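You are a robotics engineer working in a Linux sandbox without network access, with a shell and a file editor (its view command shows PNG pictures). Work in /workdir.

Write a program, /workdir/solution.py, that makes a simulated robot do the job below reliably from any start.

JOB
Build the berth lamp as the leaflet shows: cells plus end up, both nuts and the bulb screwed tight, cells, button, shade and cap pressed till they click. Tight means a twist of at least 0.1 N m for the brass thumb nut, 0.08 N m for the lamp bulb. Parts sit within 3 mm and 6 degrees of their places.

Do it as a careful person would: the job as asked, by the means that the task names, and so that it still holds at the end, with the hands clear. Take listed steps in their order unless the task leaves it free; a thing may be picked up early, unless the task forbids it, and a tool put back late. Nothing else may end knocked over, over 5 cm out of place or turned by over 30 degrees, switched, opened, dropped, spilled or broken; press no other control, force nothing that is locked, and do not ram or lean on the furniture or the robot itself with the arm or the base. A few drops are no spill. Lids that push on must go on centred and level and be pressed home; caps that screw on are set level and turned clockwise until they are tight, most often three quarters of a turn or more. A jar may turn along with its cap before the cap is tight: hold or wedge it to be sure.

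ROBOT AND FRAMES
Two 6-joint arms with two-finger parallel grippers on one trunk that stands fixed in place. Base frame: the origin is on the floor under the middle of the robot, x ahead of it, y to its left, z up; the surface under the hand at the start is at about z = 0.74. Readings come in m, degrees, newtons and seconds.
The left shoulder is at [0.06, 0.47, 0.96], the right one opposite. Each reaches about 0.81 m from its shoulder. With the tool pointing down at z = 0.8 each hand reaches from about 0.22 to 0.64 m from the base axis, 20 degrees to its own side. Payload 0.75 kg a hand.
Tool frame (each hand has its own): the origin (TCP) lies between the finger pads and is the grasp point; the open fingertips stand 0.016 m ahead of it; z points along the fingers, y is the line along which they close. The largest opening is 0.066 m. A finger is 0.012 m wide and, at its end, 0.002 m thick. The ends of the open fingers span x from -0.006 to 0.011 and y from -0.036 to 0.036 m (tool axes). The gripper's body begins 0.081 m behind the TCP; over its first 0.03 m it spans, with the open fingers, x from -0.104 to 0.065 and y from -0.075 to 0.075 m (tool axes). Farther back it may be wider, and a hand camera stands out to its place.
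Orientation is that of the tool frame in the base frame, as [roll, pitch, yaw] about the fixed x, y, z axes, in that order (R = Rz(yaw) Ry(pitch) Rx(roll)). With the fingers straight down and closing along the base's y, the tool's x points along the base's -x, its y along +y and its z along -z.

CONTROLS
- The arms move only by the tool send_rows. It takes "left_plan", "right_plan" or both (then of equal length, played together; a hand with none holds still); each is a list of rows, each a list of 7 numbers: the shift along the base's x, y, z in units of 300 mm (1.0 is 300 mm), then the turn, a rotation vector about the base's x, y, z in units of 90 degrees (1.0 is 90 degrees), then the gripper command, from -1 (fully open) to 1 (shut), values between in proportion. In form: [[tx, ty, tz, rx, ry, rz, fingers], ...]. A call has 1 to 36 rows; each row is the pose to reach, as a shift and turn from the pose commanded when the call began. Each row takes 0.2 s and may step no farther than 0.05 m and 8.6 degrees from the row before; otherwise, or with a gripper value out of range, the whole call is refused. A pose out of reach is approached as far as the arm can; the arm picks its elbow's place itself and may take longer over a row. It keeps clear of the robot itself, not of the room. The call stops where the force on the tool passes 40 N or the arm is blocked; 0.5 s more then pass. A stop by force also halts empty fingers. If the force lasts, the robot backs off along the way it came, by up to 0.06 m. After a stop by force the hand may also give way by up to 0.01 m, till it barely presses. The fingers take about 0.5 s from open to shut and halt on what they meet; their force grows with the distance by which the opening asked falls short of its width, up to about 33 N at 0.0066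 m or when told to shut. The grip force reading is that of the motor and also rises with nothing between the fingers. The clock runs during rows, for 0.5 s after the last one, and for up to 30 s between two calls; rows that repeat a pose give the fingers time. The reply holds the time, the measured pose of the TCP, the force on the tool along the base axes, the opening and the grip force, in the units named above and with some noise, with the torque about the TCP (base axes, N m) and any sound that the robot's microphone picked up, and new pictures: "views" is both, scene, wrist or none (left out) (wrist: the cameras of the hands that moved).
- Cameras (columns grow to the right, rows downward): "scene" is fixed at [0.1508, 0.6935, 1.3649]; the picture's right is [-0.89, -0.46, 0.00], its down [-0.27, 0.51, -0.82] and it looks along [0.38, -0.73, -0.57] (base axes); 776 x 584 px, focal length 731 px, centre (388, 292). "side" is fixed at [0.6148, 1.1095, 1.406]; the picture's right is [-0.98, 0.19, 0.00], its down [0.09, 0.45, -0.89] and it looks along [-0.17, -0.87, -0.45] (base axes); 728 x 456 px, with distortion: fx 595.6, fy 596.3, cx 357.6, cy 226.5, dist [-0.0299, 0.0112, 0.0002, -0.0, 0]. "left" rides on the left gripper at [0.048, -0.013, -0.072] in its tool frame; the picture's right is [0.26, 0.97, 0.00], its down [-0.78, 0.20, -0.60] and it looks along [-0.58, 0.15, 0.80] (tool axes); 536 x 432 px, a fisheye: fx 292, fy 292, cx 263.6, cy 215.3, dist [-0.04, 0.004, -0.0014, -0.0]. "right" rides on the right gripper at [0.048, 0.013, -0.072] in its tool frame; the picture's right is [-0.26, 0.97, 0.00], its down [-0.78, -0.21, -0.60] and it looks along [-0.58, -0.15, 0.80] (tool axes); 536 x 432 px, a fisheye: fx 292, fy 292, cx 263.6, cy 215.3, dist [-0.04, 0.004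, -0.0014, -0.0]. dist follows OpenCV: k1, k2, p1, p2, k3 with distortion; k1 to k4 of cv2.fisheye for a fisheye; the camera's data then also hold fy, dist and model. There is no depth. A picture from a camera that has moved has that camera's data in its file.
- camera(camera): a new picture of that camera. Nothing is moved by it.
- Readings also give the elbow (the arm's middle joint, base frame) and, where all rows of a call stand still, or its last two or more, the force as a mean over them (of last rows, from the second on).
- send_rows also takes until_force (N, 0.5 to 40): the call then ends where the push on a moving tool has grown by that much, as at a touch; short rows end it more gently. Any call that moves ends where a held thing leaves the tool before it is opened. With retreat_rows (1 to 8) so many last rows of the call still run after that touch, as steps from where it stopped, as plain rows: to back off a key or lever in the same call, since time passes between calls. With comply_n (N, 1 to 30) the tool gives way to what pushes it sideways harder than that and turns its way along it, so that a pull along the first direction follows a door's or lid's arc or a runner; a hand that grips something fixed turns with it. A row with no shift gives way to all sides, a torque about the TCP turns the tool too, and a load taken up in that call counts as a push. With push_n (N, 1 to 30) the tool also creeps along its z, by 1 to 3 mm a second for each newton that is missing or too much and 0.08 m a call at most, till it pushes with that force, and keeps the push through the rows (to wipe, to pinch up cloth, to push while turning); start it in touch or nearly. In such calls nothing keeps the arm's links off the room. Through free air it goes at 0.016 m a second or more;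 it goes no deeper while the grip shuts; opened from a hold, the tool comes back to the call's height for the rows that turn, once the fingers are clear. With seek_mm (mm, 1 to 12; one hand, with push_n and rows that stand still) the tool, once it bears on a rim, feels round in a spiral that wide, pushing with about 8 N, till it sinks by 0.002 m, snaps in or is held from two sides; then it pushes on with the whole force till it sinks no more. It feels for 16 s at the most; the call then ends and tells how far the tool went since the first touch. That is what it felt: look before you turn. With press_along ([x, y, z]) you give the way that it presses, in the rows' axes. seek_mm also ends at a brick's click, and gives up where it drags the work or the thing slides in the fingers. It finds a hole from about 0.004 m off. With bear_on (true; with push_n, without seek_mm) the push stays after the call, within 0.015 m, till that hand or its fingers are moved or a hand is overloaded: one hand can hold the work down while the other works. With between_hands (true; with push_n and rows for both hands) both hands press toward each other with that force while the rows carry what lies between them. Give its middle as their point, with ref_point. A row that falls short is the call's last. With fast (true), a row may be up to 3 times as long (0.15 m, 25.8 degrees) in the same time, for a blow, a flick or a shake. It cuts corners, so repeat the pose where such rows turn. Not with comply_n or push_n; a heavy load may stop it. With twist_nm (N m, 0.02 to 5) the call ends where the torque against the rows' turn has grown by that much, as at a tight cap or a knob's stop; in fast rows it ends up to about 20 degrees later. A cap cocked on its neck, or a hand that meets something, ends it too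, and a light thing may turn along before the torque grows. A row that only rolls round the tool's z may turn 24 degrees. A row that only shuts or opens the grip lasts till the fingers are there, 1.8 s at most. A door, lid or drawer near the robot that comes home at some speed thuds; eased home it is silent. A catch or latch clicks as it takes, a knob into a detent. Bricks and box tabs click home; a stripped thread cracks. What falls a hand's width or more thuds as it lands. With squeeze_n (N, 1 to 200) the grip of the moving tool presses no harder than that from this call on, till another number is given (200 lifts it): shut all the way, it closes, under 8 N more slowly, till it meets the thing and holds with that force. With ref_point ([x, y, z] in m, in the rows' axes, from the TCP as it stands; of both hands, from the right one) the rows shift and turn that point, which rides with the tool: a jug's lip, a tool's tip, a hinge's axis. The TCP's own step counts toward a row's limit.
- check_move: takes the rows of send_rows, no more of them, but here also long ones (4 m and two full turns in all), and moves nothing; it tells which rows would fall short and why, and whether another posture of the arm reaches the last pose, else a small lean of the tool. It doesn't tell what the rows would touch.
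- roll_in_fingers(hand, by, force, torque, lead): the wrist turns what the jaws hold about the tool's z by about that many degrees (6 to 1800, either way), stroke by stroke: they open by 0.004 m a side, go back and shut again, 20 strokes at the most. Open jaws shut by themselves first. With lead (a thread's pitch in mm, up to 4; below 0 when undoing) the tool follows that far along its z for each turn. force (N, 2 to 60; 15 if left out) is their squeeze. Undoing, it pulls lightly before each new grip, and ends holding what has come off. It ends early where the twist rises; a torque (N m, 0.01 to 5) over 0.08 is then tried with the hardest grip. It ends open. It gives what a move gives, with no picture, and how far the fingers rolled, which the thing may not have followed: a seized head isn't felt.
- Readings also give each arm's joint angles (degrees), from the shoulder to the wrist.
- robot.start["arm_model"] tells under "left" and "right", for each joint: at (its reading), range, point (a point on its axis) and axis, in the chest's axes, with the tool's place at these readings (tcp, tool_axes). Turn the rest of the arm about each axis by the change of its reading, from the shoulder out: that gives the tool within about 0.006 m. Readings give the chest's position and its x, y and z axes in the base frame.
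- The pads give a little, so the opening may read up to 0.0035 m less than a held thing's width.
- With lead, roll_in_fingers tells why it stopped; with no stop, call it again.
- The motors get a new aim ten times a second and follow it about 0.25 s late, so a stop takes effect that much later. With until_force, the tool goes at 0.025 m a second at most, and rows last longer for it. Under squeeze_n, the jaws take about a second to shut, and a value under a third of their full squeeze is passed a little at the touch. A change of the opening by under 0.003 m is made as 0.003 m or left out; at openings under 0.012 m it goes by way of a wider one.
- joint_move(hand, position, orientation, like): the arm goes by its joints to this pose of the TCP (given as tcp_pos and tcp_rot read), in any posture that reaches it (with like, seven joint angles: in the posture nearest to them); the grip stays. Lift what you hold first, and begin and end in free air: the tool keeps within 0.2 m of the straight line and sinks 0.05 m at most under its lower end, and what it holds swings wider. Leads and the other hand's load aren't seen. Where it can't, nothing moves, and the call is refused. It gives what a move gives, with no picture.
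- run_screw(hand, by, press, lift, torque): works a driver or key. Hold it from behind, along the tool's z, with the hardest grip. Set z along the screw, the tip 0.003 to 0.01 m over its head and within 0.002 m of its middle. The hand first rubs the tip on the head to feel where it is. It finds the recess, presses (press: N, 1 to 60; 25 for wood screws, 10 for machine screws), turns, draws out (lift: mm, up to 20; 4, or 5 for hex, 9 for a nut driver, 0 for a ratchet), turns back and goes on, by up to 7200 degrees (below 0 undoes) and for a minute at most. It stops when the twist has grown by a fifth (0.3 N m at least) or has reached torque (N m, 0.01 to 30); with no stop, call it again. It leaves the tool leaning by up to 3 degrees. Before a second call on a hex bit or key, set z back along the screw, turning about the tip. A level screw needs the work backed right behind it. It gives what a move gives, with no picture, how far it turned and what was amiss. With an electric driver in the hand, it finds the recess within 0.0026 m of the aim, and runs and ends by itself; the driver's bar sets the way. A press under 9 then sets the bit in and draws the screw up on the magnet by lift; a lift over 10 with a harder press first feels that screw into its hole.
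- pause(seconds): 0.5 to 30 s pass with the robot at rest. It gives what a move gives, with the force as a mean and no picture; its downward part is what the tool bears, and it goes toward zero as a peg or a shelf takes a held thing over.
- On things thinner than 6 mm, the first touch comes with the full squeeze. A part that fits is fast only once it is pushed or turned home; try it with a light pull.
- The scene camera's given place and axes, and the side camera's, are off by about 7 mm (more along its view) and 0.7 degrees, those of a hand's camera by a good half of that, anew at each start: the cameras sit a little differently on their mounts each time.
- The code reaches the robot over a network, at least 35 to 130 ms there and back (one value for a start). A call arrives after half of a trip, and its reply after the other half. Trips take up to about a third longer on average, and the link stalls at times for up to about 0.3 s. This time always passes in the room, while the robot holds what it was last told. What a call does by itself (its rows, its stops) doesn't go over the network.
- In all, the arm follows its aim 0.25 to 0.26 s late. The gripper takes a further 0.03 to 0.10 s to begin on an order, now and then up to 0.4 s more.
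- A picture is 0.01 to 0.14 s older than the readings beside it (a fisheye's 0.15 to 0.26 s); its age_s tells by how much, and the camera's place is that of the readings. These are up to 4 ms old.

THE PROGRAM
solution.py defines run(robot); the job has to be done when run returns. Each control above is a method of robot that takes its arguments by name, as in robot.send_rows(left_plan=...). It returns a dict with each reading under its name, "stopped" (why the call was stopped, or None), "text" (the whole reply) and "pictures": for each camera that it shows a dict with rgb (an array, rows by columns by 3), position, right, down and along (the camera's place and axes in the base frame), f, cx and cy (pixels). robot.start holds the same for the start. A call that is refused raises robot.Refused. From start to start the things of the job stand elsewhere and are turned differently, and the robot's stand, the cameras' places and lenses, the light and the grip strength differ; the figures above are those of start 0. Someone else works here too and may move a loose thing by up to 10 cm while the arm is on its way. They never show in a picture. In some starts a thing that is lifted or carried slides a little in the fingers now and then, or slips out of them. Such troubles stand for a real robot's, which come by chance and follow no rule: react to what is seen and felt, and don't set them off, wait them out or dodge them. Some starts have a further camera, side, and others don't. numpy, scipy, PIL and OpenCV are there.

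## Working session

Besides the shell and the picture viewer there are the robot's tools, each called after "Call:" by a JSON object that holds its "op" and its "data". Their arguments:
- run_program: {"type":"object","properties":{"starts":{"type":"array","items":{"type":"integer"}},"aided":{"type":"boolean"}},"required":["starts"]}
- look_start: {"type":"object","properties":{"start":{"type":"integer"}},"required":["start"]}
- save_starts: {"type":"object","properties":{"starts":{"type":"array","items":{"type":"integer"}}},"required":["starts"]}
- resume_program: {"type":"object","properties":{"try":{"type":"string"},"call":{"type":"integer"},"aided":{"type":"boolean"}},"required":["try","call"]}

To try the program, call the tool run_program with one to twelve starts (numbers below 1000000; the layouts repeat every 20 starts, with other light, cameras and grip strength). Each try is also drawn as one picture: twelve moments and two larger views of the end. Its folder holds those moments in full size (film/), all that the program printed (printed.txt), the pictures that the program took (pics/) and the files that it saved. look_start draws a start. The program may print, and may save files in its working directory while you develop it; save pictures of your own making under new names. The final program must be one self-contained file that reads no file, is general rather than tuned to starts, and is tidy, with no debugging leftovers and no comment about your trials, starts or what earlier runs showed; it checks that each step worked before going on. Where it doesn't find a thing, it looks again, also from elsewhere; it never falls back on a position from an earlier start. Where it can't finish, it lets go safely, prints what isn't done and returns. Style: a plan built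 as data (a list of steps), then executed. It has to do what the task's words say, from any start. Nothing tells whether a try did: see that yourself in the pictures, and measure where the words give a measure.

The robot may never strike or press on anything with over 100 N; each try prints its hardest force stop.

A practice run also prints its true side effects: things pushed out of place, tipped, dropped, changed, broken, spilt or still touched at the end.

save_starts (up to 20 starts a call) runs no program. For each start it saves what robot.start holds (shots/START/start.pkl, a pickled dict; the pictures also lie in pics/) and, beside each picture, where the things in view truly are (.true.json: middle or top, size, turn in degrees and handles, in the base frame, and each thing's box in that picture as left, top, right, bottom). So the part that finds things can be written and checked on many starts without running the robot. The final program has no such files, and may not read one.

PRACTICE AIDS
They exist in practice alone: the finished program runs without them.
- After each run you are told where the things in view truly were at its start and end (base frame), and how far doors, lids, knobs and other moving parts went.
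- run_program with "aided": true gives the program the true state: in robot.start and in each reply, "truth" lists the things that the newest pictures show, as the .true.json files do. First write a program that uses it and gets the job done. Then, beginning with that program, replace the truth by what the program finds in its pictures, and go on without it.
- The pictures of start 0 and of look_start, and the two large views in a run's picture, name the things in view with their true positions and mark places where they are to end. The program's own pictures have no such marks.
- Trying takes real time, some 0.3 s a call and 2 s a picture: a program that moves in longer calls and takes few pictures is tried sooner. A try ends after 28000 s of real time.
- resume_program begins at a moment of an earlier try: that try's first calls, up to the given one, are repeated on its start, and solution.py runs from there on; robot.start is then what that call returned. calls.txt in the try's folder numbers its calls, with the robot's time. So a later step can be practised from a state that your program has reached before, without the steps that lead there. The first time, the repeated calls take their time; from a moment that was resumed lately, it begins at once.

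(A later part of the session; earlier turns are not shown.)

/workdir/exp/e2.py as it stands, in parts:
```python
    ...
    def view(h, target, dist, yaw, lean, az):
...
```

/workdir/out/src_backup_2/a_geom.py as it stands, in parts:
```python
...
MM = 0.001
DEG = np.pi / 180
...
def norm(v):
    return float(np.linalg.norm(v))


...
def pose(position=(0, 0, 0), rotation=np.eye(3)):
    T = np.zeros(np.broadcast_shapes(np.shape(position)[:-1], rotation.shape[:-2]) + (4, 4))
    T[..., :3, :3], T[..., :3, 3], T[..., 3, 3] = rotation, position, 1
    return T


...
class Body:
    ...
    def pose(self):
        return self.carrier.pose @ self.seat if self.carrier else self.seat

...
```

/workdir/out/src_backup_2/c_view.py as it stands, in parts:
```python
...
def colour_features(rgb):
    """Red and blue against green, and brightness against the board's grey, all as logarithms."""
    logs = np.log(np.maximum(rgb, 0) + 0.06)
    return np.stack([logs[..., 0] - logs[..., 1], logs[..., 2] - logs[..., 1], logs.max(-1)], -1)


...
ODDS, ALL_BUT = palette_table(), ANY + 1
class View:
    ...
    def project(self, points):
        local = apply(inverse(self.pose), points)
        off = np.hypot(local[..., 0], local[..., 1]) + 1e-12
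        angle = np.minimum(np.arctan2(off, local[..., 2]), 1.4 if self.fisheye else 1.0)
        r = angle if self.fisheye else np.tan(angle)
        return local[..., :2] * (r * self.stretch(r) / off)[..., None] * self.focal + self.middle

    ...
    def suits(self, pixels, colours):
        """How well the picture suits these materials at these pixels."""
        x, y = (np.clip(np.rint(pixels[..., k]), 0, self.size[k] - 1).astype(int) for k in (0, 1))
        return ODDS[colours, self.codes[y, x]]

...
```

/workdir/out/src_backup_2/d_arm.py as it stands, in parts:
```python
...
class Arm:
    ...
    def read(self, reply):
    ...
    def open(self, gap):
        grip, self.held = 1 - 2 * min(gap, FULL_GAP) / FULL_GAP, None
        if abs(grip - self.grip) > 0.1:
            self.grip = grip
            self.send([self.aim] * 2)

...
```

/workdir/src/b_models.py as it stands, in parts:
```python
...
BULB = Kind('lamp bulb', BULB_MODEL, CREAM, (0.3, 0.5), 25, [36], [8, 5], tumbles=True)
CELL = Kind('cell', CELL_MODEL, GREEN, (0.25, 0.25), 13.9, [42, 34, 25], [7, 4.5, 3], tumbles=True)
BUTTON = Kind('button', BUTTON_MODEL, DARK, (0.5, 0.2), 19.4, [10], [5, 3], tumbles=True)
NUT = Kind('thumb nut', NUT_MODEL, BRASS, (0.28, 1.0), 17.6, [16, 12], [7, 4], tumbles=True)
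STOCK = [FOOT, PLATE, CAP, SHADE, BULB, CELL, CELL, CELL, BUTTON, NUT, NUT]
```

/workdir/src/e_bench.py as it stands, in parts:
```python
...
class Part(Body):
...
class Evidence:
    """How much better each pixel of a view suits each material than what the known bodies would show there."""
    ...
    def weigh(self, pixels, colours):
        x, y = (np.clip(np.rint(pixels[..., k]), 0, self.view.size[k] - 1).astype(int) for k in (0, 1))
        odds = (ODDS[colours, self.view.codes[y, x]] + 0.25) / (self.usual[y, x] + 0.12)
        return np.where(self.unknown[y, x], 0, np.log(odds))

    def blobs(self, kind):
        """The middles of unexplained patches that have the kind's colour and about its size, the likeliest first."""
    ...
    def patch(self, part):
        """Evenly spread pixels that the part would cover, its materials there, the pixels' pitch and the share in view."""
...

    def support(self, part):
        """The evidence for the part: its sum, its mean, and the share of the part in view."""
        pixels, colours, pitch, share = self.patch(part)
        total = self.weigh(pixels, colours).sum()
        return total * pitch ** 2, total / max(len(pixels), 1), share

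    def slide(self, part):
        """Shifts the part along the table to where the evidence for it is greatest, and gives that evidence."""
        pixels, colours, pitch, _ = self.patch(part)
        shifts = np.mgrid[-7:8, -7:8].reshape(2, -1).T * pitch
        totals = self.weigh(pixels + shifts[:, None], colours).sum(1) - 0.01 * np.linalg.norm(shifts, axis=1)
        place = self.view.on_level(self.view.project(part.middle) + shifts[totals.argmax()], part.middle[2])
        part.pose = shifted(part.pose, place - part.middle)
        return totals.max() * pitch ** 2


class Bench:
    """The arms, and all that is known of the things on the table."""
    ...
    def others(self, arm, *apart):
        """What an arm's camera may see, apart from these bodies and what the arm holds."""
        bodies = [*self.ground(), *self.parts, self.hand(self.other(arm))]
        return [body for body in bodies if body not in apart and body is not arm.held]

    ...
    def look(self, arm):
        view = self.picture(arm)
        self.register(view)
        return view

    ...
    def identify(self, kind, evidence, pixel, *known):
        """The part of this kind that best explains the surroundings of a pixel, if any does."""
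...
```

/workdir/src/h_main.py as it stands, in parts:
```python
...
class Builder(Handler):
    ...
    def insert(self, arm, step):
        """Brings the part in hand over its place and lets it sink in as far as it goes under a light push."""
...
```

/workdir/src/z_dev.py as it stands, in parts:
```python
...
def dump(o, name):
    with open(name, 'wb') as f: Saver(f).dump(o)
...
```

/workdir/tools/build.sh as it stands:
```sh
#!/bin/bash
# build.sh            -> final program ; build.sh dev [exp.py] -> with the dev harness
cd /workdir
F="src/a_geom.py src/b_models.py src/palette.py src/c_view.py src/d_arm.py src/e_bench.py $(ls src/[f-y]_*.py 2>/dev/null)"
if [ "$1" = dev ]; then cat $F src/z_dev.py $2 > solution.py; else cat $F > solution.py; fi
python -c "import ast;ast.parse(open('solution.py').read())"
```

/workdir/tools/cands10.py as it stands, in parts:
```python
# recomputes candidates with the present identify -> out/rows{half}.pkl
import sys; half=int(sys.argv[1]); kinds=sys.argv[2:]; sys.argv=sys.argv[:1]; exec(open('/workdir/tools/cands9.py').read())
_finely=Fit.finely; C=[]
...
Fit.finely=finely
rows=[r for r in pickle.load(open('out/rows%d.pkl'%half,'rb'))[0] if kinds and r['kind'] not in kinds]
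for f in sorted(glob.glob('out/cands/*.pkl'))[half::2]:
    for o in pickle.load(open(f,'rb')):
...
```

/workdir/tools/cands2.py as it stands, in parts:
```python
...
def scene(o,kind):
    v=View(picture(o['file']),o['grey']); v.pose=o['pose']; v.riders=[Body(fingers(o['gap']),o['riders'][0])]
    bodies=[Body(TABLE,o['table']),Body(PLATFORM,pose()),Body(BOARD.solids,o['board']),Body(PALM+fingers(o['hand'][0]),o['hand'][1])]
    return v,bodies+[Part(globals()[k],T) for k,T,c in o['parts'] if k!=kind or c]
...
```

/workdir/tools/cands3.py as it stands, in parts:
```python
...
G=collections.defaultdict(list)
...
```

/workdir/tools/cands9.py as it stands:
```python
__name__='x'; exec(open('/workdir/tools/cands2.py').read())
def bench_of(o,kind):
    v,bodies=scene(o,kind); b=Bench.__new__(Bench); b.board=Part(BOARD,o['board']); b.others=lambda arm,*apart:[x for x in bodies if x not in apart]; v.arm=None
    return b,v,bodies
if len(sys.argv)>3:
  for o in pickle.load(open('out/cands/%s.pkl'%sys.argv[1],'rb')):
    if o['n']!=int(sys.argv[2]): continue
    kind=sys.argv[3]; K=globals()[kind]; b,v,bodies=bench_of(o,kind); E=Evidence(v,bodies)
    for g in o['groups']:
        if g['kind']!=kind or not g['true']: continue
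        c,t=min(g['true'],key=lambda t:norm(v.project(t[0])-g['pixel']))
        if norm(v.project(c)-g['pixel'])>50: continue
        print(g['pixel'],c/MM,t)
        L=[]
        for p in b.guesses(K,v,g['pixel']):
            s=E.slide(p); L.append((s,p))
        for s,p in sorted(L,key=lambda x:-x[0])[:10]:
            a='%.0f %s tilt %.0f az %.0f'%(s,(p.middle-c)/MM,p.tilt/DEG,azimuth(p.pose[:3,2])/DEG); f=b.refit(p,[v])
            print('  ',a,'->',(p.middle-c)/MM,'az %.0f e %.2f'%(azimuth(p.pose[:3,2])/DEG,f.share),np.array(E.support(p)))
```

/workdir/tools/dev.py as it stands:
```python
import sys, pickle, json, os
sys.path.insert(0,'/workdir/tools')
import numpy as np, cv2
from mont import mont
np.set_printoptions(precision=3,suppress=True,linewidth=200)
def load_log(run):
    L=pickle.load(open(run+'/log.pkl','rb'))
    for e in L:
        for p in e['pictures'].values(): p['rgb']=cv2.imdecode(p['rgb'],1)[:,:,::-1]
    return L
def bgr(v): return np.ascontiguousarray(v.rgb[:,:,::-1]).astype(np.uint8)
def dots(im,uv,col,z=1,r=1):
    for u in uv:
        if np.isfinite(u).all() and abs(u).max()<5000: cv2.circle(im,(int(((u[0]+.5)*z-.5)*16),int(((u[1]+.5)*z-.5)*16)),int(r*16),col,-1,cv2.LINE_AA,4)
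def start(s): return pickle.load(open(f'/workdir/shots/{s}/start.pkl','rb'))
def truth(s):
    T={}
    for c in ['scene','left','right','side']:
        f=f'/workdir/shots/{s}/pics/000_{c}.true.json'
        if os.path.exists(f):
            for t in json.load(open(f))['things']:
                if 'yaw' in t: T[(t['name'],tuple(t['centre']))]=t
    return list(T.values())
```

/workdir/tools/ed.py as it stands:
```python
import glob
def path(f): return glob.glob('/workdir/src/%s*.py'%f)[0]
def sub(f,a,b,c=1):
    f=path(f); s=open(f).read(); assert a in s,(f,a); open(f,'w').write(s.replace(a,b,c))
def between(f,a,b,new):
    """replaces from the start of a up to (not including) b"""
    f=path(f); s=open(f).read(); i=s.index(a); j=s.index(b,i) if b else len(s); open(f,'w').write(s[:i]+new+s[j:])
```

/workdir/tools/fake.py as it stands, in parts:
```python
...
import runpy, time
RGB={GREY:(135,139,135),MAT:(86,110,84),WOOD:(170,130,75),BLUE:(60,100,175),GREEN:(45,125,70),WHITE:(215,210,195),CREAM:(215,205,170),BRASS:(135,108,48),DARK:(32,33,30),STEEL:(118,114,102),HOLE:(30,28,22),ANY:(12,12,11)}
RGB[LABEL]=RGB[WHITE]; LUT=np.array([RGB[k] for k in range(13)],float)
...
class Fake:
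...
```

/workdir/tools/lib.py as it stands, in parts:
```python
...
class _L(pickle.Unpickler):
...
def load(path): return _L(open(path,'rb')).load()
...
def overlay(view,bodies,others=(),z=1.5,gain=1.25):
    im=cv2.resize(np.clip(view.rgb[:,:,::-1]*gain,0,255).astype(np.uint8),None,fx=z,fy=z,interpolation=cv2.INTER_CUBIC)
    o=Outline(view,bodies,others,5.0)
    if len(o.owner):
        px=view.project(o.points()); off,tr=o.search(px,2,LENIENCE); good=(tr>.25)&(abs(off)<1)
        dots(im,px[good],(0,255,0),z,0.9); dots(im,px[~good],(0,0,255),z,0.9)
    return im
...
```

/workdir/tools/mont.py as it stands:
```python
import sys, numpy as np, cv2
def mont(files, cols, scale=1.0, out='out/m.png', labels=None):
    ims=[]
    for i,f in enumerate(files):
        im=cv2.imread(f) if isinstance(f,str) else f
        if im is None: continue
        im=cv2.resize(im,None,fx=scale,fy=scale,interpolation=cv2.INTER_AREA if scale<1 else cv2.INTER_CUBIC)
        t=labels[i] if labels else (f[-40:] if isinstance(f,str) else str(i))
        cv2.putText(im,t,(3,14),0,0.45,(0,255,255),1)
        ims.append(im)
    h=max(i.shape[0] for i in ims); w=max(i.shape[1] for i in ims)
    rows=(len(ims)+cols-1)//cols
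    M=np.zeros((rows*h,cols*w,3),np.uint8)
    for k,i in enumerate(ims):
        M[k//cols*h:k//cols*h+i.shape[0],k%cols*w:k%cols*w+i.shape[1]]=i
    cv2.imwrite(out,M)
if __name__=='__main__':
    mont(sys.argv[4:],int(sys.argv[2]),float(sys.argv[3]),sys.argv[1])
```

```bash
cd /workdir; export OPENBLAS_NUM_THREADS=1; ls out/fake8 out/fake10 | head -30; grep -n "button\|survey" out/fake8/detail.txt | cut -c1-170 | awk 'NR<26 || NR>100' | head -60; echo; awk -F'[][ ]' '$2>386 && $2<480' out/fake10/detail.txt | grep -v "look\|comb\|tq" | cut -c1-190 | head -50
```

```text
out/fake10:
detail.txt
fits.pkl
last.png
log.pkl
looks.pkl
moves.pkl
state_103.pkl
state_116.pkl
state_135.pkl
state_169.pkl
state_189.pkl
state_243.pkl
state_261.pkl
state_274.pkl
state_291.pkl
state_326.pkl
state_388.pkl
state_407.pkl

out/fake8:
detail.txt
fits.pkl
last.png
log.pkl
looks.pkl
moves.pkl
state_107.pkl
state_142.pkl
state_161.pkl
2:[15 17s] survey [483.55 151.92 752.  ] missing ['shade cap', 'lamp shade', 'lamp bulb', 'cell', 'cell', 'button']
4:[18 26s] survey [ 483.55 -208.08  752.  ] missing ['cell', 'cell', 'button']
6:[21 35s] survey [393.55  21.92 752.  ] missing ['cell', 'button']
8:[24 43s] survey [393.55 -78.08 752.01] missing ['cell', 'button']
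10:[27 51s] survey [463.55 301.92 752.01] missing ['button']
12:[30 57s] survey [ 463.55 -358.08  752.  ] missing ['button']
14:[33 66s] survey [643.55 221.92 752.  ] missing ['button']
16:[36 77s] survey [ 643.55 -278.08  752.  ] missing ['button']
18:[39 86s] survey [313.55 191.92 752.  ] missing ['button']
20:[42 92s] survey [ 313.55 -248.08  752.  ] missing ['button']
22:[45 101s] survey [623.55  11.92 752.  ] missing ['button']
24:[48 113s] survey [623.55 -68.08 752.01] missing ['button']
26:[51 123s] survey [313.55 391.92 752.01] missing ['button']
28:[54 131s] survey [ 313.55 -448.08  752.  ] missing ['button']
520:[632 1016s] survey [483.55 151.93 752.03] missing ['button']
522:[636 1026s] survey [ 483.55 -208.07  752.03] missing ['button']
524:[639 1035s] survey [393.55  21.93 752.03] missing ['button']
526:[642 1043s] survey [393.55 -78.07 752.03] missing ['button']
528:[645 1050s] survey [463.55 301.93 752.03] missing ['button']
530:[648 1057s] survey [ 463.55 -358.07  752.03] missing ['button']
532:[651 1066s] survey [643.55 221.93 752.03] missing ['button']
534:[654 1077s] survey [ 643.55 -278.07  752.03] missing ['button']
536:[657 1086s] survey [313.55 191.93 752.03] missing ['button']
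538:[660 1092s] survey [ 313.55 -248.07  752.03] missing ['button']
540:[663 1101s] survey [623.55  11.93 752.03] missing ['button']
687:[886 1737s] survey [623.55 -68.07 752.03] missing ['button']
689:[889 1747s] survey [313.55 391.93 752.03] missing ['button']
691:[892 1754s] survey [ 313.55 -448.07  752.03] missing ['button']
692:[892 1754s] FAILED no button was found
694:[897 1766s] survey [483.55 151.93 752.03] missing ['button']
696:[900 1774s] survey [ 483.55 -208.07  752.03] missing []
698:[902 1777s] inspect button True [ 515.33 -362.23  747.86] tilt 0 moved [-0.54  0.25 -0.15]
699:[902 1777s] plan button [ 515.33 -362.23  747.86] tilt 0 right cost 0.2 lean 0
704:[910 1787s] shut on button right tcp [ 516.57 -360.72  761.23] F [0 0 0] gap 19.2 {}
708:[912 1789s] CHECKPOINT taken button
721:[923 1809s]    sunk button [ 0.3   1.48 18.37]
726:[929 1815s] button 17.5
727:[929 1815s] CHECKPOINT done button

[388 633s] left nut 61.6
[388 633s] CHECKPOINT done left nut
[391 637s] survey [481.51 108.41 752.  ] missing ['button', 'thumb nut']
[395 646s] survey [ 481.51 -251.59  752.  ] missing ['button']
[397 649s] inspect thumb nut True [ 402.84 -306.85  751.99] tilt 0 moved [-1.36 -2.05 -0.01]
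[397 649s] plan thumb nut [ 402.84 -306.85  751.99] tilt 0 right cost 0.1 lean 0
[400 653s]    confirm True [ 0.1   1.85  0.08 -0.14 -0.03 -0.01]
[403 657s]    aim True tries 1 [-0.45 -0.1  -0.   -0.04  0.14 -0.05]
[404 658s]    landed [-0.08  0.16  0.86]
[405 659s] shut on thumb nut right tcp [ 404.13 -304.08  766.24] F [0 0 0] gap 19.0 {}
[407 661s]    load 0.5 share 0.49 [57.] moved [-0.08  0.32  0.03  0.21 -0.05 -0.08]
[407 661s]    load 2 share 0.50 [58.] moved [-0.36  0.27  0.47  0.22 -0.7  -0.06]
[407 661s]    load 5 share 0.47 [55.] moved [-0.42  0.24  0.58  0.19 -0.8  -0.05]
[407 661s] CHECKPOINT taken right nut
[410 671s]    load 0.5 share 0.42 [48.] moved [ 0.02 -0.    0.01 -0.01  0.01  0.  ]
[410 671s]    load 2 share 0.50 [58.] moved [-0.64  0.07  0.6   0.31 -4.16  0.  ]
[410 671s]    load 5 share 0.55 [64.] moved [-0.93  0.1   0.14  0.22 -7.1   0.02]
[410 671s]    watched [ -0.52 -39.98  87.93] tilt 4.1 []
[412 672s]    load 0.5 share 0.55 [64.] moved [-0.04 -0.02 -0.01  0.21 -0.03  0.01]
[412 672s]    load 2 share 0.55 [64.] moved [-0.23  0.04 -0.59  0.14 -2.92  0.01]
[412 672s]    load 5 share 0.61 [71.] moved [ 0.02  0.16 -1.41  0.38 -3.32  0.02]
[412 672s]    watched [ -0.31 -39.93  76.86] tilt 0.3 []
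[413 674s]    aim True tries 1 [ 0.22 -0.19 -0.    0.02  0.08  0.05]
[414 674s]    load 0.5 share 0.53 [62.] moved [-0.01  0.   -0.01 -0.01  0.02 -0.  ]
[414 674s]    load 2 share 0.56 [66.] moved [-0.15  0.06 -0.7   0.15 -2.85  0.01]
[414 674s]    load 5 share 0.68 [79.] moved [ 0.14  0.19 -1.79  0.5  -3.62  0.03]
[414 674s]    watched [  0.68 -39.44  78.72] tilt 3.6 []
[415 675s]    aim True tries 1 [-0.15  0.42 -0.   -0.2   0.66  0.24]
[427 694s]    sunk right nut [ 1.35 -0.1  18.92]
[428 694s]    load 0.5 share 0.80 [8.] moved [-0.05  0.01 -0.02 -0.01 -0.01  0.  ]
[428 694s]    watched [  1.41 -40.11  18.99] tilt 0.2 []
[446 721s]    measured right nut False 19.0 share 0.00 [] [(533, -70, 0, 0)]
[448 724s]    aim True tries 1 [-0.06 -0.03 -0.   -0.07 -0.02  0.06]
[449 725s]    landed [-0.2  -0.38 -0.93]
[450 726s] shut on right nut right tcp [322.81 -29.06 787.54] F [0 0 0] gap 19.1 {}
[465 746s]    measured right nut False 18.6 share 0.08 [] [(533, -70, 0, 0)]
[467 749s]    aim True tries 1 [-0.43  0.2  -0.   -0.04  0.3  -0.21]
[468 750s]    landed [-0.1   0.76  1.94]
[469 751s] FAILED the fingers missed the right nut
[473 754s]    measured right nut False 18.6 share 0.08 [] [(533, -70, 0, 0)]
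[475 758s]    measured right nut False 18.6 share 0.30 [] [(533, -70, 0, 0)]
[479 773s] survey [481.51 108.41 752.01] missing ['button', 'thumb nut']
```

```bash
cd /workdir; cat tools/fake.py | sed -n 6,200p | cut -c1-260
```

```text
NAMES = {'green cell': CELL, 'brass thumb nut': NUT, 'lamp bulb': BULB, 'dimmer button': BUTTON, 'shade cap': CAP, 'lamp shade': SHADE, 'contact plate': PLATE, 'lamp foot': FOOT}
class Refused(Exception): pass
class Fake:
    Refused=Refused
    def __init__(s,n,trouble=0):
        s.rng=np.random.default_rng(n); s.start=dict(start(n%20)); s.t=0; s.n=0; s.trouble=trouble
        T=truth(n%20 if n%20!=15 else 0); s.start['truth']=T
        c=[t for t in T if t['name']=='lamp foot'][0]['centre']; o=np.array([c[0]+.02+(.05 if n%20==15 else 0),c[1],.752])
        s.board=Body(BOARD.solids,pose(o)); s.table=Body([block(2000,2000,-10,0,MAT)],pose([.7,0,TABLE_Z])); s.parts=[]
        for t in T:
            k=NAMES.get(t['name'])
            if not k: continue
            x,y,z=t['centre']; x+=(.05 if n%20==15 else 0)
            if k is FOOT: P=pose(o-.005*EX)
            elif k is PLATE: P=pose([x,y,.752],about(2,12*DEG))
            else:
                R=about(2,s.rng.uniform(0,6.28))@about(1,round(t['tilt']/90)*np.pi/2)
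                P=k.resting(R,x,y,.755 if k is CELL and t['tilt']<10 else s.floor([x,y]))
            s.parts.append(Part(k,P))
        s.arms={}
        for p in s.parts:
            p.fixed=None
            if p.kind is BUTTON: p.solids=[rod(9.6,0,16,DARK,bores=[rod(3.5,0,11,ANY)])]
        for side in('left','right'):
            A=Arm(s,side); A.cmd=A.chain.forward(A.friction.aim(A.q)); A.true=copy.deepcopy(A.calibration); A.part=None; A.want=-1
            A.true.state=s.rng.multivariate_normal(np.zeros(30),A.true.covariance*.6); A.true.state[24:]=0; s.arms[side]=A
        s.foot=[p for p in s.parts if p.kind is FOOT][0]; s.sounds=[]
    def floor(s,p): return BOARD_Z if (np.abs(np.array(p[:2])-s.board.pose[:2,3])<BOARD_SIZE/2).all() else TABLE_Z
    def reply(s,**k):
        r={'time_s':s.t,'stopped':None,'text':' '.join(s.sounds),'pictures':{},'truth':s.start['truth'],**k}
        if s.sounds: r['heard']=' '.join(s.sounds)
        s.sounds=[]
        for side,A in s.arms.items():
            T=A.chain.forward(A.q)
            r.update({side+'_tcp_pos':T[:3,3].round(4).tolist(),side+'_tcp_rot':Rotation.from_matrix(T[:3,:3]).as_euler('xyz',degrees=True).round(1).tolist(),side+'_joint angles':np.insert(A.q/DEG,2,0).round(1).tolist(),side+'_finger_gap':round(A.gap,4),side+'
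        return r
    def step(s,A,grip):
        aim=A.chain.backward(A.cmd); lead=np.array([.2,1.3,.6,.15,.3,.25])*DEG
        rest=aim+Friction.SAG*gravity_load(aim); q=np.clip(A.q,rest-lead,rest+lead)
        A.q=q+(q!=A.q)*s.rng.normal(size=6)*Friction.SCATTER*.6
        if 'contact' in HOOKS: HOOKS['contact'](s,A)
        T=A.true.tool(A.q); want=(1-grip)/2*FULL_GAP
        if A.part is not None and want>A.gap+.002:
            p=A.part; A.part=None
            if 'release' in HOOKS: HOOKS['release'](s,A,p)
        if A.part is None and want<A.gap:
            for p in s.parts:
                pts=apply(inverse(T)@p.pose,skin(p.solids,3*MM)); pts=pts[(abs(pts[:,0]-.003)<.008)&(pts[:,2]>-.01)&(pts[:,2]<.0163)&(abs(pts[:,1])<A.gap/2+.001)]
                if len(pts)>2 and np.ptp(pts[:,1])>want:
                    A.part=p; A.gap=np.ptp(pts[:,1]); A.hold=inverse(T)@p.pose
                    if p.fixed is None: A.hold[1,3]-=(pts[:,1].max()+pts[:,1].min())/2
                    break
        if A.part is None: A.gap=want
        elif A.part.fixed is None: A.part.pose=T@A.hold
        s.t+=.2
    def send_rows(s,left_plan=None,right_plan=None,views=None,**k):
        for side,plan in(('left',left_plan),('right',right_plan)):
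            if plan is None: continue
            A=s.arms[side]; T0=A.cmd; assert 1<=len(plan)<=36
            for row in plan:
                T=nudged(T0,np.array(row[:6])*np.repeat([.3,90*DEG],3)); d=difference(T,A.cmd); assert norm(d[:3])<.0501 and norm(d[3:])<(24 if norm(d[:3])<1e-4 else 8.61)*DEG and abs(row[6])<=1,(d/U,row)
                A.cmd=T; s.step(A,row[6]); A.want=row[6]
                if A.part is not None and norm(d[:3])<.001 and norm((A.part.place-s.foot.place)[:2])<.05 and A.part.place[2]<.82: A.part.turned=getattr(A.part,'turned',0)+norm(d[3:])
        s.t+=.5; return s.reply()
    def joint_move(s,hand,position,orientation,like=None):
        A=s.arms[hand]; A.cmd=pose(position,Rotation.from_euler('xyz',orientation,degrees=True).as_matrix()); s.step(A,A.want); return s.reply()
    def pause(s,seconds): s.t+=seconds; return s.reply()
    def roll_in_fingers(s,**k): return HOOKS['roll'](s,**k)
    def camera(s,camera):
        if camera=='scene': return {'pictures':{camera:s.start['pictures'][camera]}}
        A=s.arms[camera]; pic=dict(s.start['pictures'][camera]); v=View(pic); T=A.true.tool(A.q); v.pose=T@A.true.mount()
        px=np.mgrid[:432,:536][::-1].reshape(2,-1).T
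        _,c,up,_,_=cast([s.table,s.board,*s.parts,Body(fingers(A.gap),T)],v.eye,v.rays(px))
        im=(LUT[c]*(0.8+0.2*np.clip(up,0,1))[:,None]).reshape(432,536,3)
        pic['rgb']=np.clip(cv2.GaussianBlur(im,(0,0),.7)+s.rng.normal(size=im.shape)*1.5,0,255).astype(np.uint8)
        s.n+=1; cv2.imwrite('last.png',pic['rgb'][:,:,::-1]); return {'pictures':{camera:pic}}
HOOKS={}
if os.path.exists('/workdir/tools/fake_hooks.py'): exec(open('/workdir/tools/fake_hooks.py').read())
if __name__=='__main__':
    n=int(sys.argv[1]); d='/workdir/out/fake%d'%n; os.makedirs(d,exist_ok=True); os.chdir(d); t=time.time()
    f=Fake(n,*map(float,sys.argv[2:])); runpy.run_path('/workdir/solution.py')['run'](f); print('fake time %.0f, pictures %d, real %.0f'%(f.t,f.n,time.time()-t))
```

```bash
cd /workdir; export OPENBLAS_NUM_THREADS=1; cat > tools/own.py <<'E'
import sys; sys.argv=sys.argv[:1]; exec(open('/workdir/tools/cands9.py').read())
rows=sum((pickle.load(open('out/rows%d.pkl'%h,'rb'))[0] for h in (0,1)),[])
O={}
for f in glob.glob('out/cands/*.pkl'):
    for o in pickle.load(open(f,'rb')): O[f[10:-4],o['n']]=o
S=[]
for r in rows:
    if not r['chosen'] or r['dist']>.43 or r['label']==1 or r['kind'] in('PLATE','CAP','SHADE'): continue
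    o=O[r['run'],r['n']]; K=globals()[r['kind']]; v,bodies=scene(o,r['kind']); E=Evidence.__new__(Evidence); E.view,E.bodies=v,bodies
    px,col,_,_=E.patch(Part(K,r['pose'])); x,y=np.rint(px[col==K.colour]).astype(int).T
    if len(x): S.append((r['kind'],r['label'],r['hits']/max(r['edges'],10),r['mean'],v.codes[y,x],colour_features(v.image[y,x])))
pickle.dump(S,open('out/own.pkl','wb'))
E
python tools/own.py; cat > tools/own2.py <<'E'
exec(open('/workdir/tools/lib.py').read())
S=pickle.load(open('out/own.pkl','rb')); pc=lambda a:np.percentile(a,[0,3,10,50,90,100]) if len(a) else None
for k in 'NUT BUTTON BULB CELL'.split():
    for l in (2,0):
        s=[x for x in S if x[:2]==(k,l)]
        if not s: continue
        print(k,l,len(s),'edges',pc([x[2] for x in s]),'blue',pc([np.median(x[5][:,1]) for x in s]))
        for m in ('BRASS','DARK','CREAM','GREEN'): print('      ',m,pc([ODDS[globals()[m]][x[4]].mean() for x in s]))
E
python tools/own2.py; grep BRASS src/palette.py
```

```text
NUT 2 211 edges [0.3  0.4  0.51 0.73 0.86 0.98] blue [-0.97 -0.85 -0.8  -0.72 -0.6  -0.46]
       BRASS [0.6  0.74 0.84 0.93 0.97 0.98]
       DARK [0.   0.01 0.01 0.02 0.06 0.34]
       CREAM [0.   0.   0.   0.02 0.08 0.14]
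       GREEN [0.01 0.01 0.01 0.04 0.1  0.18]
NUT 0 11 edges [0.29 0.29 0.29 0.36 0.54 0.58] blue [-0.19 -0.18 -0.17 -0.04 -0.02 -0.01]
       BRASS [0.46 0.46 0.47 0.52 0.64 0.74]
       DARK [0.06 0.07 0.11 0.64 0.9  0.91]
       CREAM [0.01 0.01 0.01 0.02 0.93 0.97]
       GREEN [0.01 0.01 0.01 0.02 0.02 0.03]
BUTTON 2 57 edges [0.7  0.77 0.82 0.93 0.98 1.  ] blue [-0.17 -0.14 -0.1  -0.03 -0.01 -0.  ]
       BRASS [0.09 0.21 0.24 0.42 0.59 0.62]
       DARK [0.69 0.72 0.77 0.91 0.96 0.99]
       CREAM [0.01 0.01 0.01 0.01 0.02 0.02]
       GREEN [0.   0.   0.   0.01 0.02 0.05]
BUTTON 0 1 edges [0.56 0.56 0.56 0.56 0.56 0.56] blue [-0.23 -0.23 -0.23 -0.23 -0.23 -0.23]
       BRASS [0.06 0.06 0.06 0.06 0.06 0.06]
       DARK [0.53 0.53 0.53 0.53 0.53 0.53]
       CREAM [0. 0. 0. 0. 0. 0.]
       GREEN [0.02 0.02 0.02 0.02 0.02 0.02]
BULB 2 41 edges [0.42 0.43 0.53 0.7  0.88 0.93] blue [-0.28 -0.25 -0.24 -0.17 -0.13 -0.11]
       BRASS [0.33 0.37 0.43 0.55 0.68 0.75]
       DARK [0.04 0.05 0.05 0.08 0.14 0.2 ]
       CREAM [0.64 0.65 0.76 0.92 0.96 0.98]
       GREEN [0.01 0.01 0.01 0.02 0.05 0.08]
CELL 2 226 edges [0.29 0.44 0.55 0.7  0.8  0.89] blue [-0.59 -0.56 -0.53 -0.46 -0.37 -0.29]
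       BRASS [0.   0.   0.   0.01 0.25 0.89]
       DARK [0.   0.01 0.01 0.02 0.04 0.11]
       CREAM [0.   0.   0.   0.   0.02 0.26]
       GREEN [0.14 0.48 0.66 0.78 0.86 0.94]
    (BRASS, (0.08, -0.52, -0.67), (0.073, 0.271, 0.27)), (BRASS, (0.21, -0.70, -0.11), (0.063, 0.217, 0.47)),
    (BRASS, (0.12, -0.40, 0.60), (0.050, 0.120, 0.20)), (DARK, (-0.01, -0.11, -1.63), (0.083, 0.102, 0.48)),
```

```bash
cd /workdir; export OPENBLAS_NUM_THREADS=1; python - <<'E'
exec(open('/workdir/tools/ed.py').read())
sub('palette','(0.08, -0.52, -0.67), (0.073, 0.271, 0.27)','(0.08, -0.66, -0.67), (0.075, 0.165, 0.28)')
sub('palette','(0.21, -0.70, -0.11), (0.063, 0.217, 0.47)','(0.21, -0.73, -0.11), (0.063, 0.180, 0.47)')
sub('palette','(0.12, -0.40, 0.60), (0.050, 0.120, 0.20)','(0.12, -0.44, 0.60), (0.050, 0.100, 0.20)')
between('e','    def support','    def slide','''    def support(self, part):
        """The evidence for the part: its sum, its mean (0 if the kind's own colour is lacking), and the share in view."""
        pixels, colours, pitch, share = self.patch(part)
        total, own = self.weigh(pixels, colours).sum(), pixels[colours == part.kind.colour]
        lacking = self.view.suits(own, part.kind.colour).sum() < 0.3 * len(own)
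        return total * pitch ** 2, 0 if lacking else total / max(len(pixels), 1), share

''')
E
python tools/own2.py | grep -A1 "^[A-Z]" | cut -c1-120; sed -i 's/DARK:(32,33,30)/DARK:(44,45,42)/; s/im=(LUT\[c\]\*(0.8+0.2\*np.clip(up,0,1))/im=(LUT[c]*(1-np.where(c==DARK,.4,.2)*(1-np.clip(up,0,1)))/; s/BRASS:(135,108,48)/BRASS:(135,112,48)/' tools/fake.py; tools/build.sh dev;  (python tools/fake.py 8 2>&1 | tail -22 > out/c1.txt & python tools/fake.py 10 2>&1 | tail -22 > out/c2.txt; wait); cut -c1-150 out/c1.txt out/c2.txt | grep -v twist
```

```text
NUT 2 211 edges [0.3  0.4  0.51 0.73 0.86 0.98] blue [-0.97 -0.85 -0.8  -0.72 -0.6  -0.46]
       BRASS [0.55 0.69 0.77 0.88 0.94 0.97]
--
NUT 0 11 edges [0.29 0.29 0.29 0.36 0.54 0.58] blue [-0.19 -0.18 -0.17 -0.04 -0.02 -0.01]
       BRASS [0.05 0.05 0.05 0.07 0.25 0.27]
--
BUTTON 2 57 edges [0.7  0.77 0.82 0.93 0.98 1.  ] blue [-0.17 -0.14 -0.1  -0.03 -0.01 -0.  ]
       BRASS [0.02 0.03 0.04 0.05 0.06 0.07]
--
BUTTON 0 1 edges [0.56 0.56 0.56 0.56 0.56 0.56] blue [-0.23 -0.23 -0.23 -0.23 -0.23 -0.23]
       BRASS [0.03 0.03 0.03 0.03 0.03 0.03]
--
BULB 2 41 edges [0.42 0.43 0.53 0.7  0.88 0.93] blue [-0.28 -0.25 -0.24 -0.17 -0.13 -0.11]
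       BRASS [0.12 0.13 0.18 0.23 0.34 0.44]
--
CELL 2 226 edges [0.29 0.44 0.55 0.7  0.8  0.89] blue [-0.59 -0.56 -0.53 -0.46 -0.37 -0.29]
       BRASS [0.   0.   0.   0.01 0.23 0.73]
[79 147s] foot [329.17  -3.13 740.  ] [(533, -20, 0, 0)]
[132 234s] far cell 8.0
[187 315s] middle cell 8.0
[240 399s] near cell 8.0
[269 434s] contact plate 58.8
[386 606s] left nut 61.6
[502 769s] right nut 61.6
[601 923s] bulb 4.8
[633 971s] button 17.5
[666 1022s] shade 18.0
[696 1066s] cap 116.0
The lamp is built.
fake time 1072, pictures 130, real 112
[103 214s] foot [325.03  11.   740.  ] [(533, -70, 0, 0)]
[134 264s] far cell 8.0
[186 341s] middle cell 8.0
[260 453s] near cell 8.0
[289 488s] contact plate 58.8
[388 628s] left nut 61.6
[427] While fitting the right nut: no thumb nut was found.
[467] While fitting the right nut: no thumb nut was found.
[507] While fitting the right nut: no thumb nut was found.
[547] While fitting the right nut: no thumb nut was found.
[587] While fitting the right nut: no thumb nut was found.
[627] While fitting the right nut: no thumb nut was found.
[667] While fitting the right nut: no thumb nut was found.
[707] While fitting the right nut: no thumb nut was found.
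[747] While fitting the right nut: no thumb nut was found.
[787] While fitting the right nut: no thumb nut was found.
Not done: fitting the right nut, fitting the bulb, fitting the button, fitting the shade, fitting the cap.
fake time 1666, pictures 220, real 172
```

```bash
cd /workdir; export OPENBLAS_NUM_THREADS=1; grep -v "look\|comb\|tq\|load\|aim\|landed" out/fake10/detail.txt | cut -c1-160 | head -40; python - <<'E'
import sys; sys.path.insert(0,'tools')
from dev import truth
for t in truth(10): print(t['name'],t['centre'],t.get('tilt'))
E
```

```text
[15 18s] survey [481.51 108.41 752.  ] missing ['shade cap', 'lamp shade', 'lamp bulb', 'button', 'thumb nut']
[18 27s] survey [ 481.51 -251.59  752.  ] missing ['shade cap', 'button', 'thumb nut']
[20 31s] survey [391.51 -21.59 752.  ] missing ['shade cap', 'thumb nut']
[22 33s] survey [ 391.51 -121.59  752.  ] missing ['thumb nut']
[25 41s] survey [461.51 258.41 752.01] missing ['thumb nut']
[28 48s] survey [ 461.51 -401.59  752.01] missing ['thumb nut']
[31 57s] survey [641.51 178.41 752.01] missing ['thumb nut']
[34 68s] survey [ 641.51 -321.59  752.01] missing ['thumb nut']
[37 77s] survey [311.51 148.41 752.01] missing ['thumb nut']
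[40 84s] survey [ 311.51 -291.59  752.01] missing ['thumb nut']
[42 89s] survey [621.51 -31.59 752.01] missing ['thumb nut']
[44 92s] survey [ 621.51 -111.59  752.01] missing ['thumb nut']
[47 102s] survey [311.51 348.41 752.01] missing ['thumb nut']
[50 110s] survey [ 311.51 -491.59  752.01] missing ['thumb nut']
[52 117s] inspect lamp foot True [556.58 -71.6  788.3 ] tilt 0 moved [ 0.01 -0.01 -0.01]
[52 117s] lamp place [325.  11. 740.]
[55 129s] inspect cell True [460.68  51.44 758.77] tilt 90 moved [-0.05  0.14  0.15]
[55 129s] stage cell
[55 129s] plan cell [460.68  51.44 758.77] tilt 90 left cost 10.3 lean 0
[59 145s]    confirm True [ 0.05  0.02  0.05  0.09  0.04 -0.2 ]
[64 151s] shut on cell left tcp [457.45  49.59 771.28] F [0 0 0] gap 50.2 {}
[66 153s] set down cell
[85 188s] shut on lamp foot right tcp [548.42 -71.61 789.13] F [0 0 0] gap 20.1 {}
[103 214s] foot [325.03  11.   740.  ] [(533, -70, 0, 0)]
[103 214s] CHECKPOINT foot
[106 226s] inspect cell True [483.04  89.15 780.18] tilt 0 moved [-0.02 -0.02  0.02]
[106 226s] plan cell [483.04  89.15 780.18] tilt 0 left cost 0.0 lean 0
[109 232s]    confirm True [-0.12 -0.04  0.05 -0.04  0.16 -0.01]
[114 238s] shut on cell left tcp [481.84  88.67 805.49] F [0 0 0] gap 13.8 {}
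[116 240s] CHECKPOINT taken far cell
[118 245s]    watched [26.83  0.76 40.41] tilt 0.1 []
[120 247s]    watched [26.42 -0.07 30.32] tilt 0.0 []
[122 248s]    watched [26.83 -0.96 30.28] tilt 0.3 []
[128 257s]    sunk far cell [ 0.75 -1.09  8.46]
[129 257s]    watched [26.83 -1.31  8.42] tilt 0.6 []
[130 259s] push 7 left tcp [351.19  10.45 798.75] F [0 0 0] gap 13.8 {'heard': 'snap'}
[134 264s] far cell 8.0
[134 264s] CHECKPOINT done far cell
[137 269s] inspect cell True [359.81 219.55 746.6 ] tilt 90 moved [ 0.07 -0.56 -0.12]
[137 269s] stage cell
contact plate [0.593, 0.09, 0.76] 0
green cell [0.519, 0.184, 0.759] 90
green cell [0.473, 0.09, 0.78] 0
green cell [0.451, 0.052, 0.759] 90
brass thumb nut [0.481, 0.167, 0.761] 90
brass thumb nut [0.677, 0.177, 0.761] 90
lamp bulb [0.488, -0.257, 0.765] 90
dimmer button [0.399, -0.304, 0.748] 0
lamp shade [0.609, -0.25, 0.815] 0
shade cap [0.4, -0.166, 0.75] 0
lamp foot [0.533, -0.07, 0.789] 0
lamp parts board [0.553, -0.07, 0.753] 0
```

```bash
cd /workdir; export OPENBLAS_NUM_THREADS=1; cat > tools/fk1.py <<'E'
__name__='x'; exec(open('/workdir/tools/fake.py').read())
import io
K=load('out/fake10/looks.pkl'); f=Fake(10); ims=[];lab=[]
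true=[p for p in f.parts if p.kind is NUT][1]; print(true.middle, true.pose[:3,2])
_a=Bench.appraise
def ap(s,p,E,*a,**k):
    r=_a(s,p,E,*a,**k); t,m,sh=E.support(p); print('     ',(p.middle-true.middle)/MM,'tilt %.0f e %.2f m %.2f sh %.2f'%(p.tilt/DEG,p.merit/(m+1e-9),m,sh),r); return r
Bench.appraise=ap
for n in (15,31):
    b=_L(io.BytesIO(K[n][0])).load(); b.robot=f; arm=b.arms[K[n][1]=='right']; f.arms[arm.side].q=arm.q
    v=b.look(arm); E=Evidence(v,b.others(arm)); px=v.project(true.middle); print(n,px,norm(true.middle-v.eye),E.blobs(NUT))
    b.identify(NUT,E,px); ims.append(overlay(v,[true],b.others(arm),1.4)); lab.append('')
mont(ims,2,1.0,'out/m.png',lab)
E
python tools/fk1.py; rm -f last.png
```

```text
[0.68 0.18 0.76] [-1.   -0.08  0.  ]
15 [385.13 236.2 ] 0.354348155766124 [array([233.47, 199.89]), array([235.86, 367.98]), array([218.55, 397.2 ]), array([132.71, 417.21])]
      [-4.8   1.56  3.27] tilt 0 e 0.00 m 0.00 sh 0.00 0.0
      [ 9.96 -3.25 -8.73] tilt 180 e 0.00 m 0.00 sh 0.00 0.0
      [-1.39  0.45  3.27] tilt 180 e 0.00 m 0.00 sh 0.00 0.0
      [  9.56  -3.7  -12.  ] tilt 90 e 0.00 m 0.00 sh 0.00 0.0
      [-1.8 -0.   0. ] tilt 90 e 0.00 m 0.00 sh 0.00 0.0
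      [  9.66  -4.32 -12.  ] tilt 90 e 0.00 m 0.00 sh 0.00 0.0
      [ 9.96 -3.25  3.27] tilt 180 e 0.00 m 0.00 sh 0.00 0.0
31 [252.43 264.69] 0.3138523807174385 [array([256.58, 268.65])]
      [10.85 -2.67  0.04] tilt 90 e 0.74 m 0.56 sh 1.00 0.0
      [10.33 -2.86  0.02] tilt 90 e 0.62 m 0.57 sh 1.00 0.0
      [ 12.31 -10.47 -11.9 ] tilt 90 e 0.50 m 0.71 sh 0.85 0.0
      [10.03 -2.91  0.06] tilt 90 e 0.45 m 0.55 sh 1.00 0.0
      [10.54 -0.94  0.04] tilt 90 e 0.39 m 0.53 sh 1.00 0.0
      [ 10.31  -9.32 -11.95] tilt 90 e 0.25 m 0.77 sh 0.81 0.0
      [ 6.57 -5.72 -8.78] tilt 180 e 0.21 m 0.67 sh 0.77 0.0
      [ 6.38 -5.73 -8.77] tilt 0 e 0.24 m 0.57 sh 0.81 0.0
      [ 6.39 -4.89  3.34] tilt 180 e 0.25 m 0.47 sh 1.00 0.0
      [ 5.78 -3.77  3.29] tilt 0 e 0.16 m 0.45 sh 1.00 0.0
      [10.56 -2.21  0.69] tilt 86 e 0.78 m 0.57 sh 1.00 0.0
      [10.31 -2.69  0.11] tilt 99 e 0.61 m 0.56 sh 1.00 0.0
      [10.16 -2.54  0.29] tilt 98 e 0.56 m 0.57 sh 1.00 0.0
```

```bash
cd /workdir; export OPENBLAS_NUM_THREADS=1; (python tools/cands10.py 0 NUT & python tools/cands10.py 1 NUT; wait); cat > tools/ph2.py <<'E'
__name__='x'; exec(open('/workdir/tools/cands3.py').read())
k=sys.argv[1]; lo=float(sys.argv[2]); K=globals()[k]; P=[];T=[]
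for key,rs in G.items():
    rs=[r for r in rs if r['kind']==k and r['share']>.5 and r['dist']<.43 and r['e']>K.least_edges and r['mean']>lo]
    if rs:
        r=max(rs,key=lambda r:r['total']*r['e']); (T if r['label'] else P).append(r)
print('true',len(T),sorted(['%.2f/%.2f/%d'%(r['mean'],r['e'],r['label']) for r in T])[:30])
print('phantoms',len(P),sorted(['%.2f/%.2f'%(r['mean'],r['e']) for r in P])[::-1][:40])
ims=[];lab=[]
for r in sorted(P,key=lambda r:-r['mean'])[:20]+sorted(T,key=lambda r:r['mean'])[:20]:
    im=cv2.copyMakeBorder(cv2.imread(r['file']),40,40,40,40,0); x,y=r['px'].astype(int); ims.append(cv2.resize(im[y:y+80,x:x+80],(150,150))); lab.append('%d %.2f %.2f'%(r['label'],r['mean'],r['e']))
mont(ims,10,1.0,'out/m.png',lab)
E
python tools/ph2.py NUT 0.15
```

```text
true 228 ['0.16/0.30/2', '0.29/0.44/2', '0.50/0.28/1', '0.59/0.69/2', '0.83/0.28/2', '0.83/0.78/2', '0.87/0.53/2', '0.90/0.30/1', '0.92/0.40/2', '1.07/0.57/2', '1.08/0.52/2', '1.09/0.29/1', '1.11/0.54/2', '1.25/0.60/2', '1.25/0.62/2', '1.31/0.51/2', '1.37/0.29/2', '1.38/0.32/2', '1.38/0.61/2', '1.39/0.47/2', '1.39/0.62/2', '1.43/0.44/2', '1.43/0.47/2', '1.44/0.75/2', '1.45/0.50/2', '1.47/0.55/2', '1.47/0.67/2', '1.48/0.75/2', '1.49/0.28/2', '1.49/0.37/1']
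phantoms 1 ['0.55/0.39']
```

```bash
cd /workdir; export OPENBLAS_NUM_THREADS=1; sed -i "s/BRASS, (0.28, 1.0)/BRASS, (0.28, 0.35)/" src/b_models.py; tools/build.sh dev;  (python tools/fake.py 14 2>&1 | tail -22 > out/c1.txt & python tools/fake.py 10 2>&1 | tail -22 > out/c2.txt; wait); cut -c1-150 out/c1.txt out/c2.txt | grep -v "twist\|s\] [a-z]* [a-z]* [0-9]"
```

```text
[122 250s] foot [325.57  12.16 740.  ] [(533, 30, 0, 0)]
[536 828s] bulb 4.8
[573 890s] button 17.5
[605 937s] shade 18.0
[637 989s] cap 116.0
The lamp is built.
fake time 995, pictures 125, real 99
[85 157s] foot [325.    11.95 740.01] [(533, -70, 0, 0)]
[607 934s] bulb 4.8
[638 984s] button 17.5
[671 1034s] shade 18.0
[703 1084s] cap 116.0
The lamp is built.
fake time 1090, pictures 135, real 106
```

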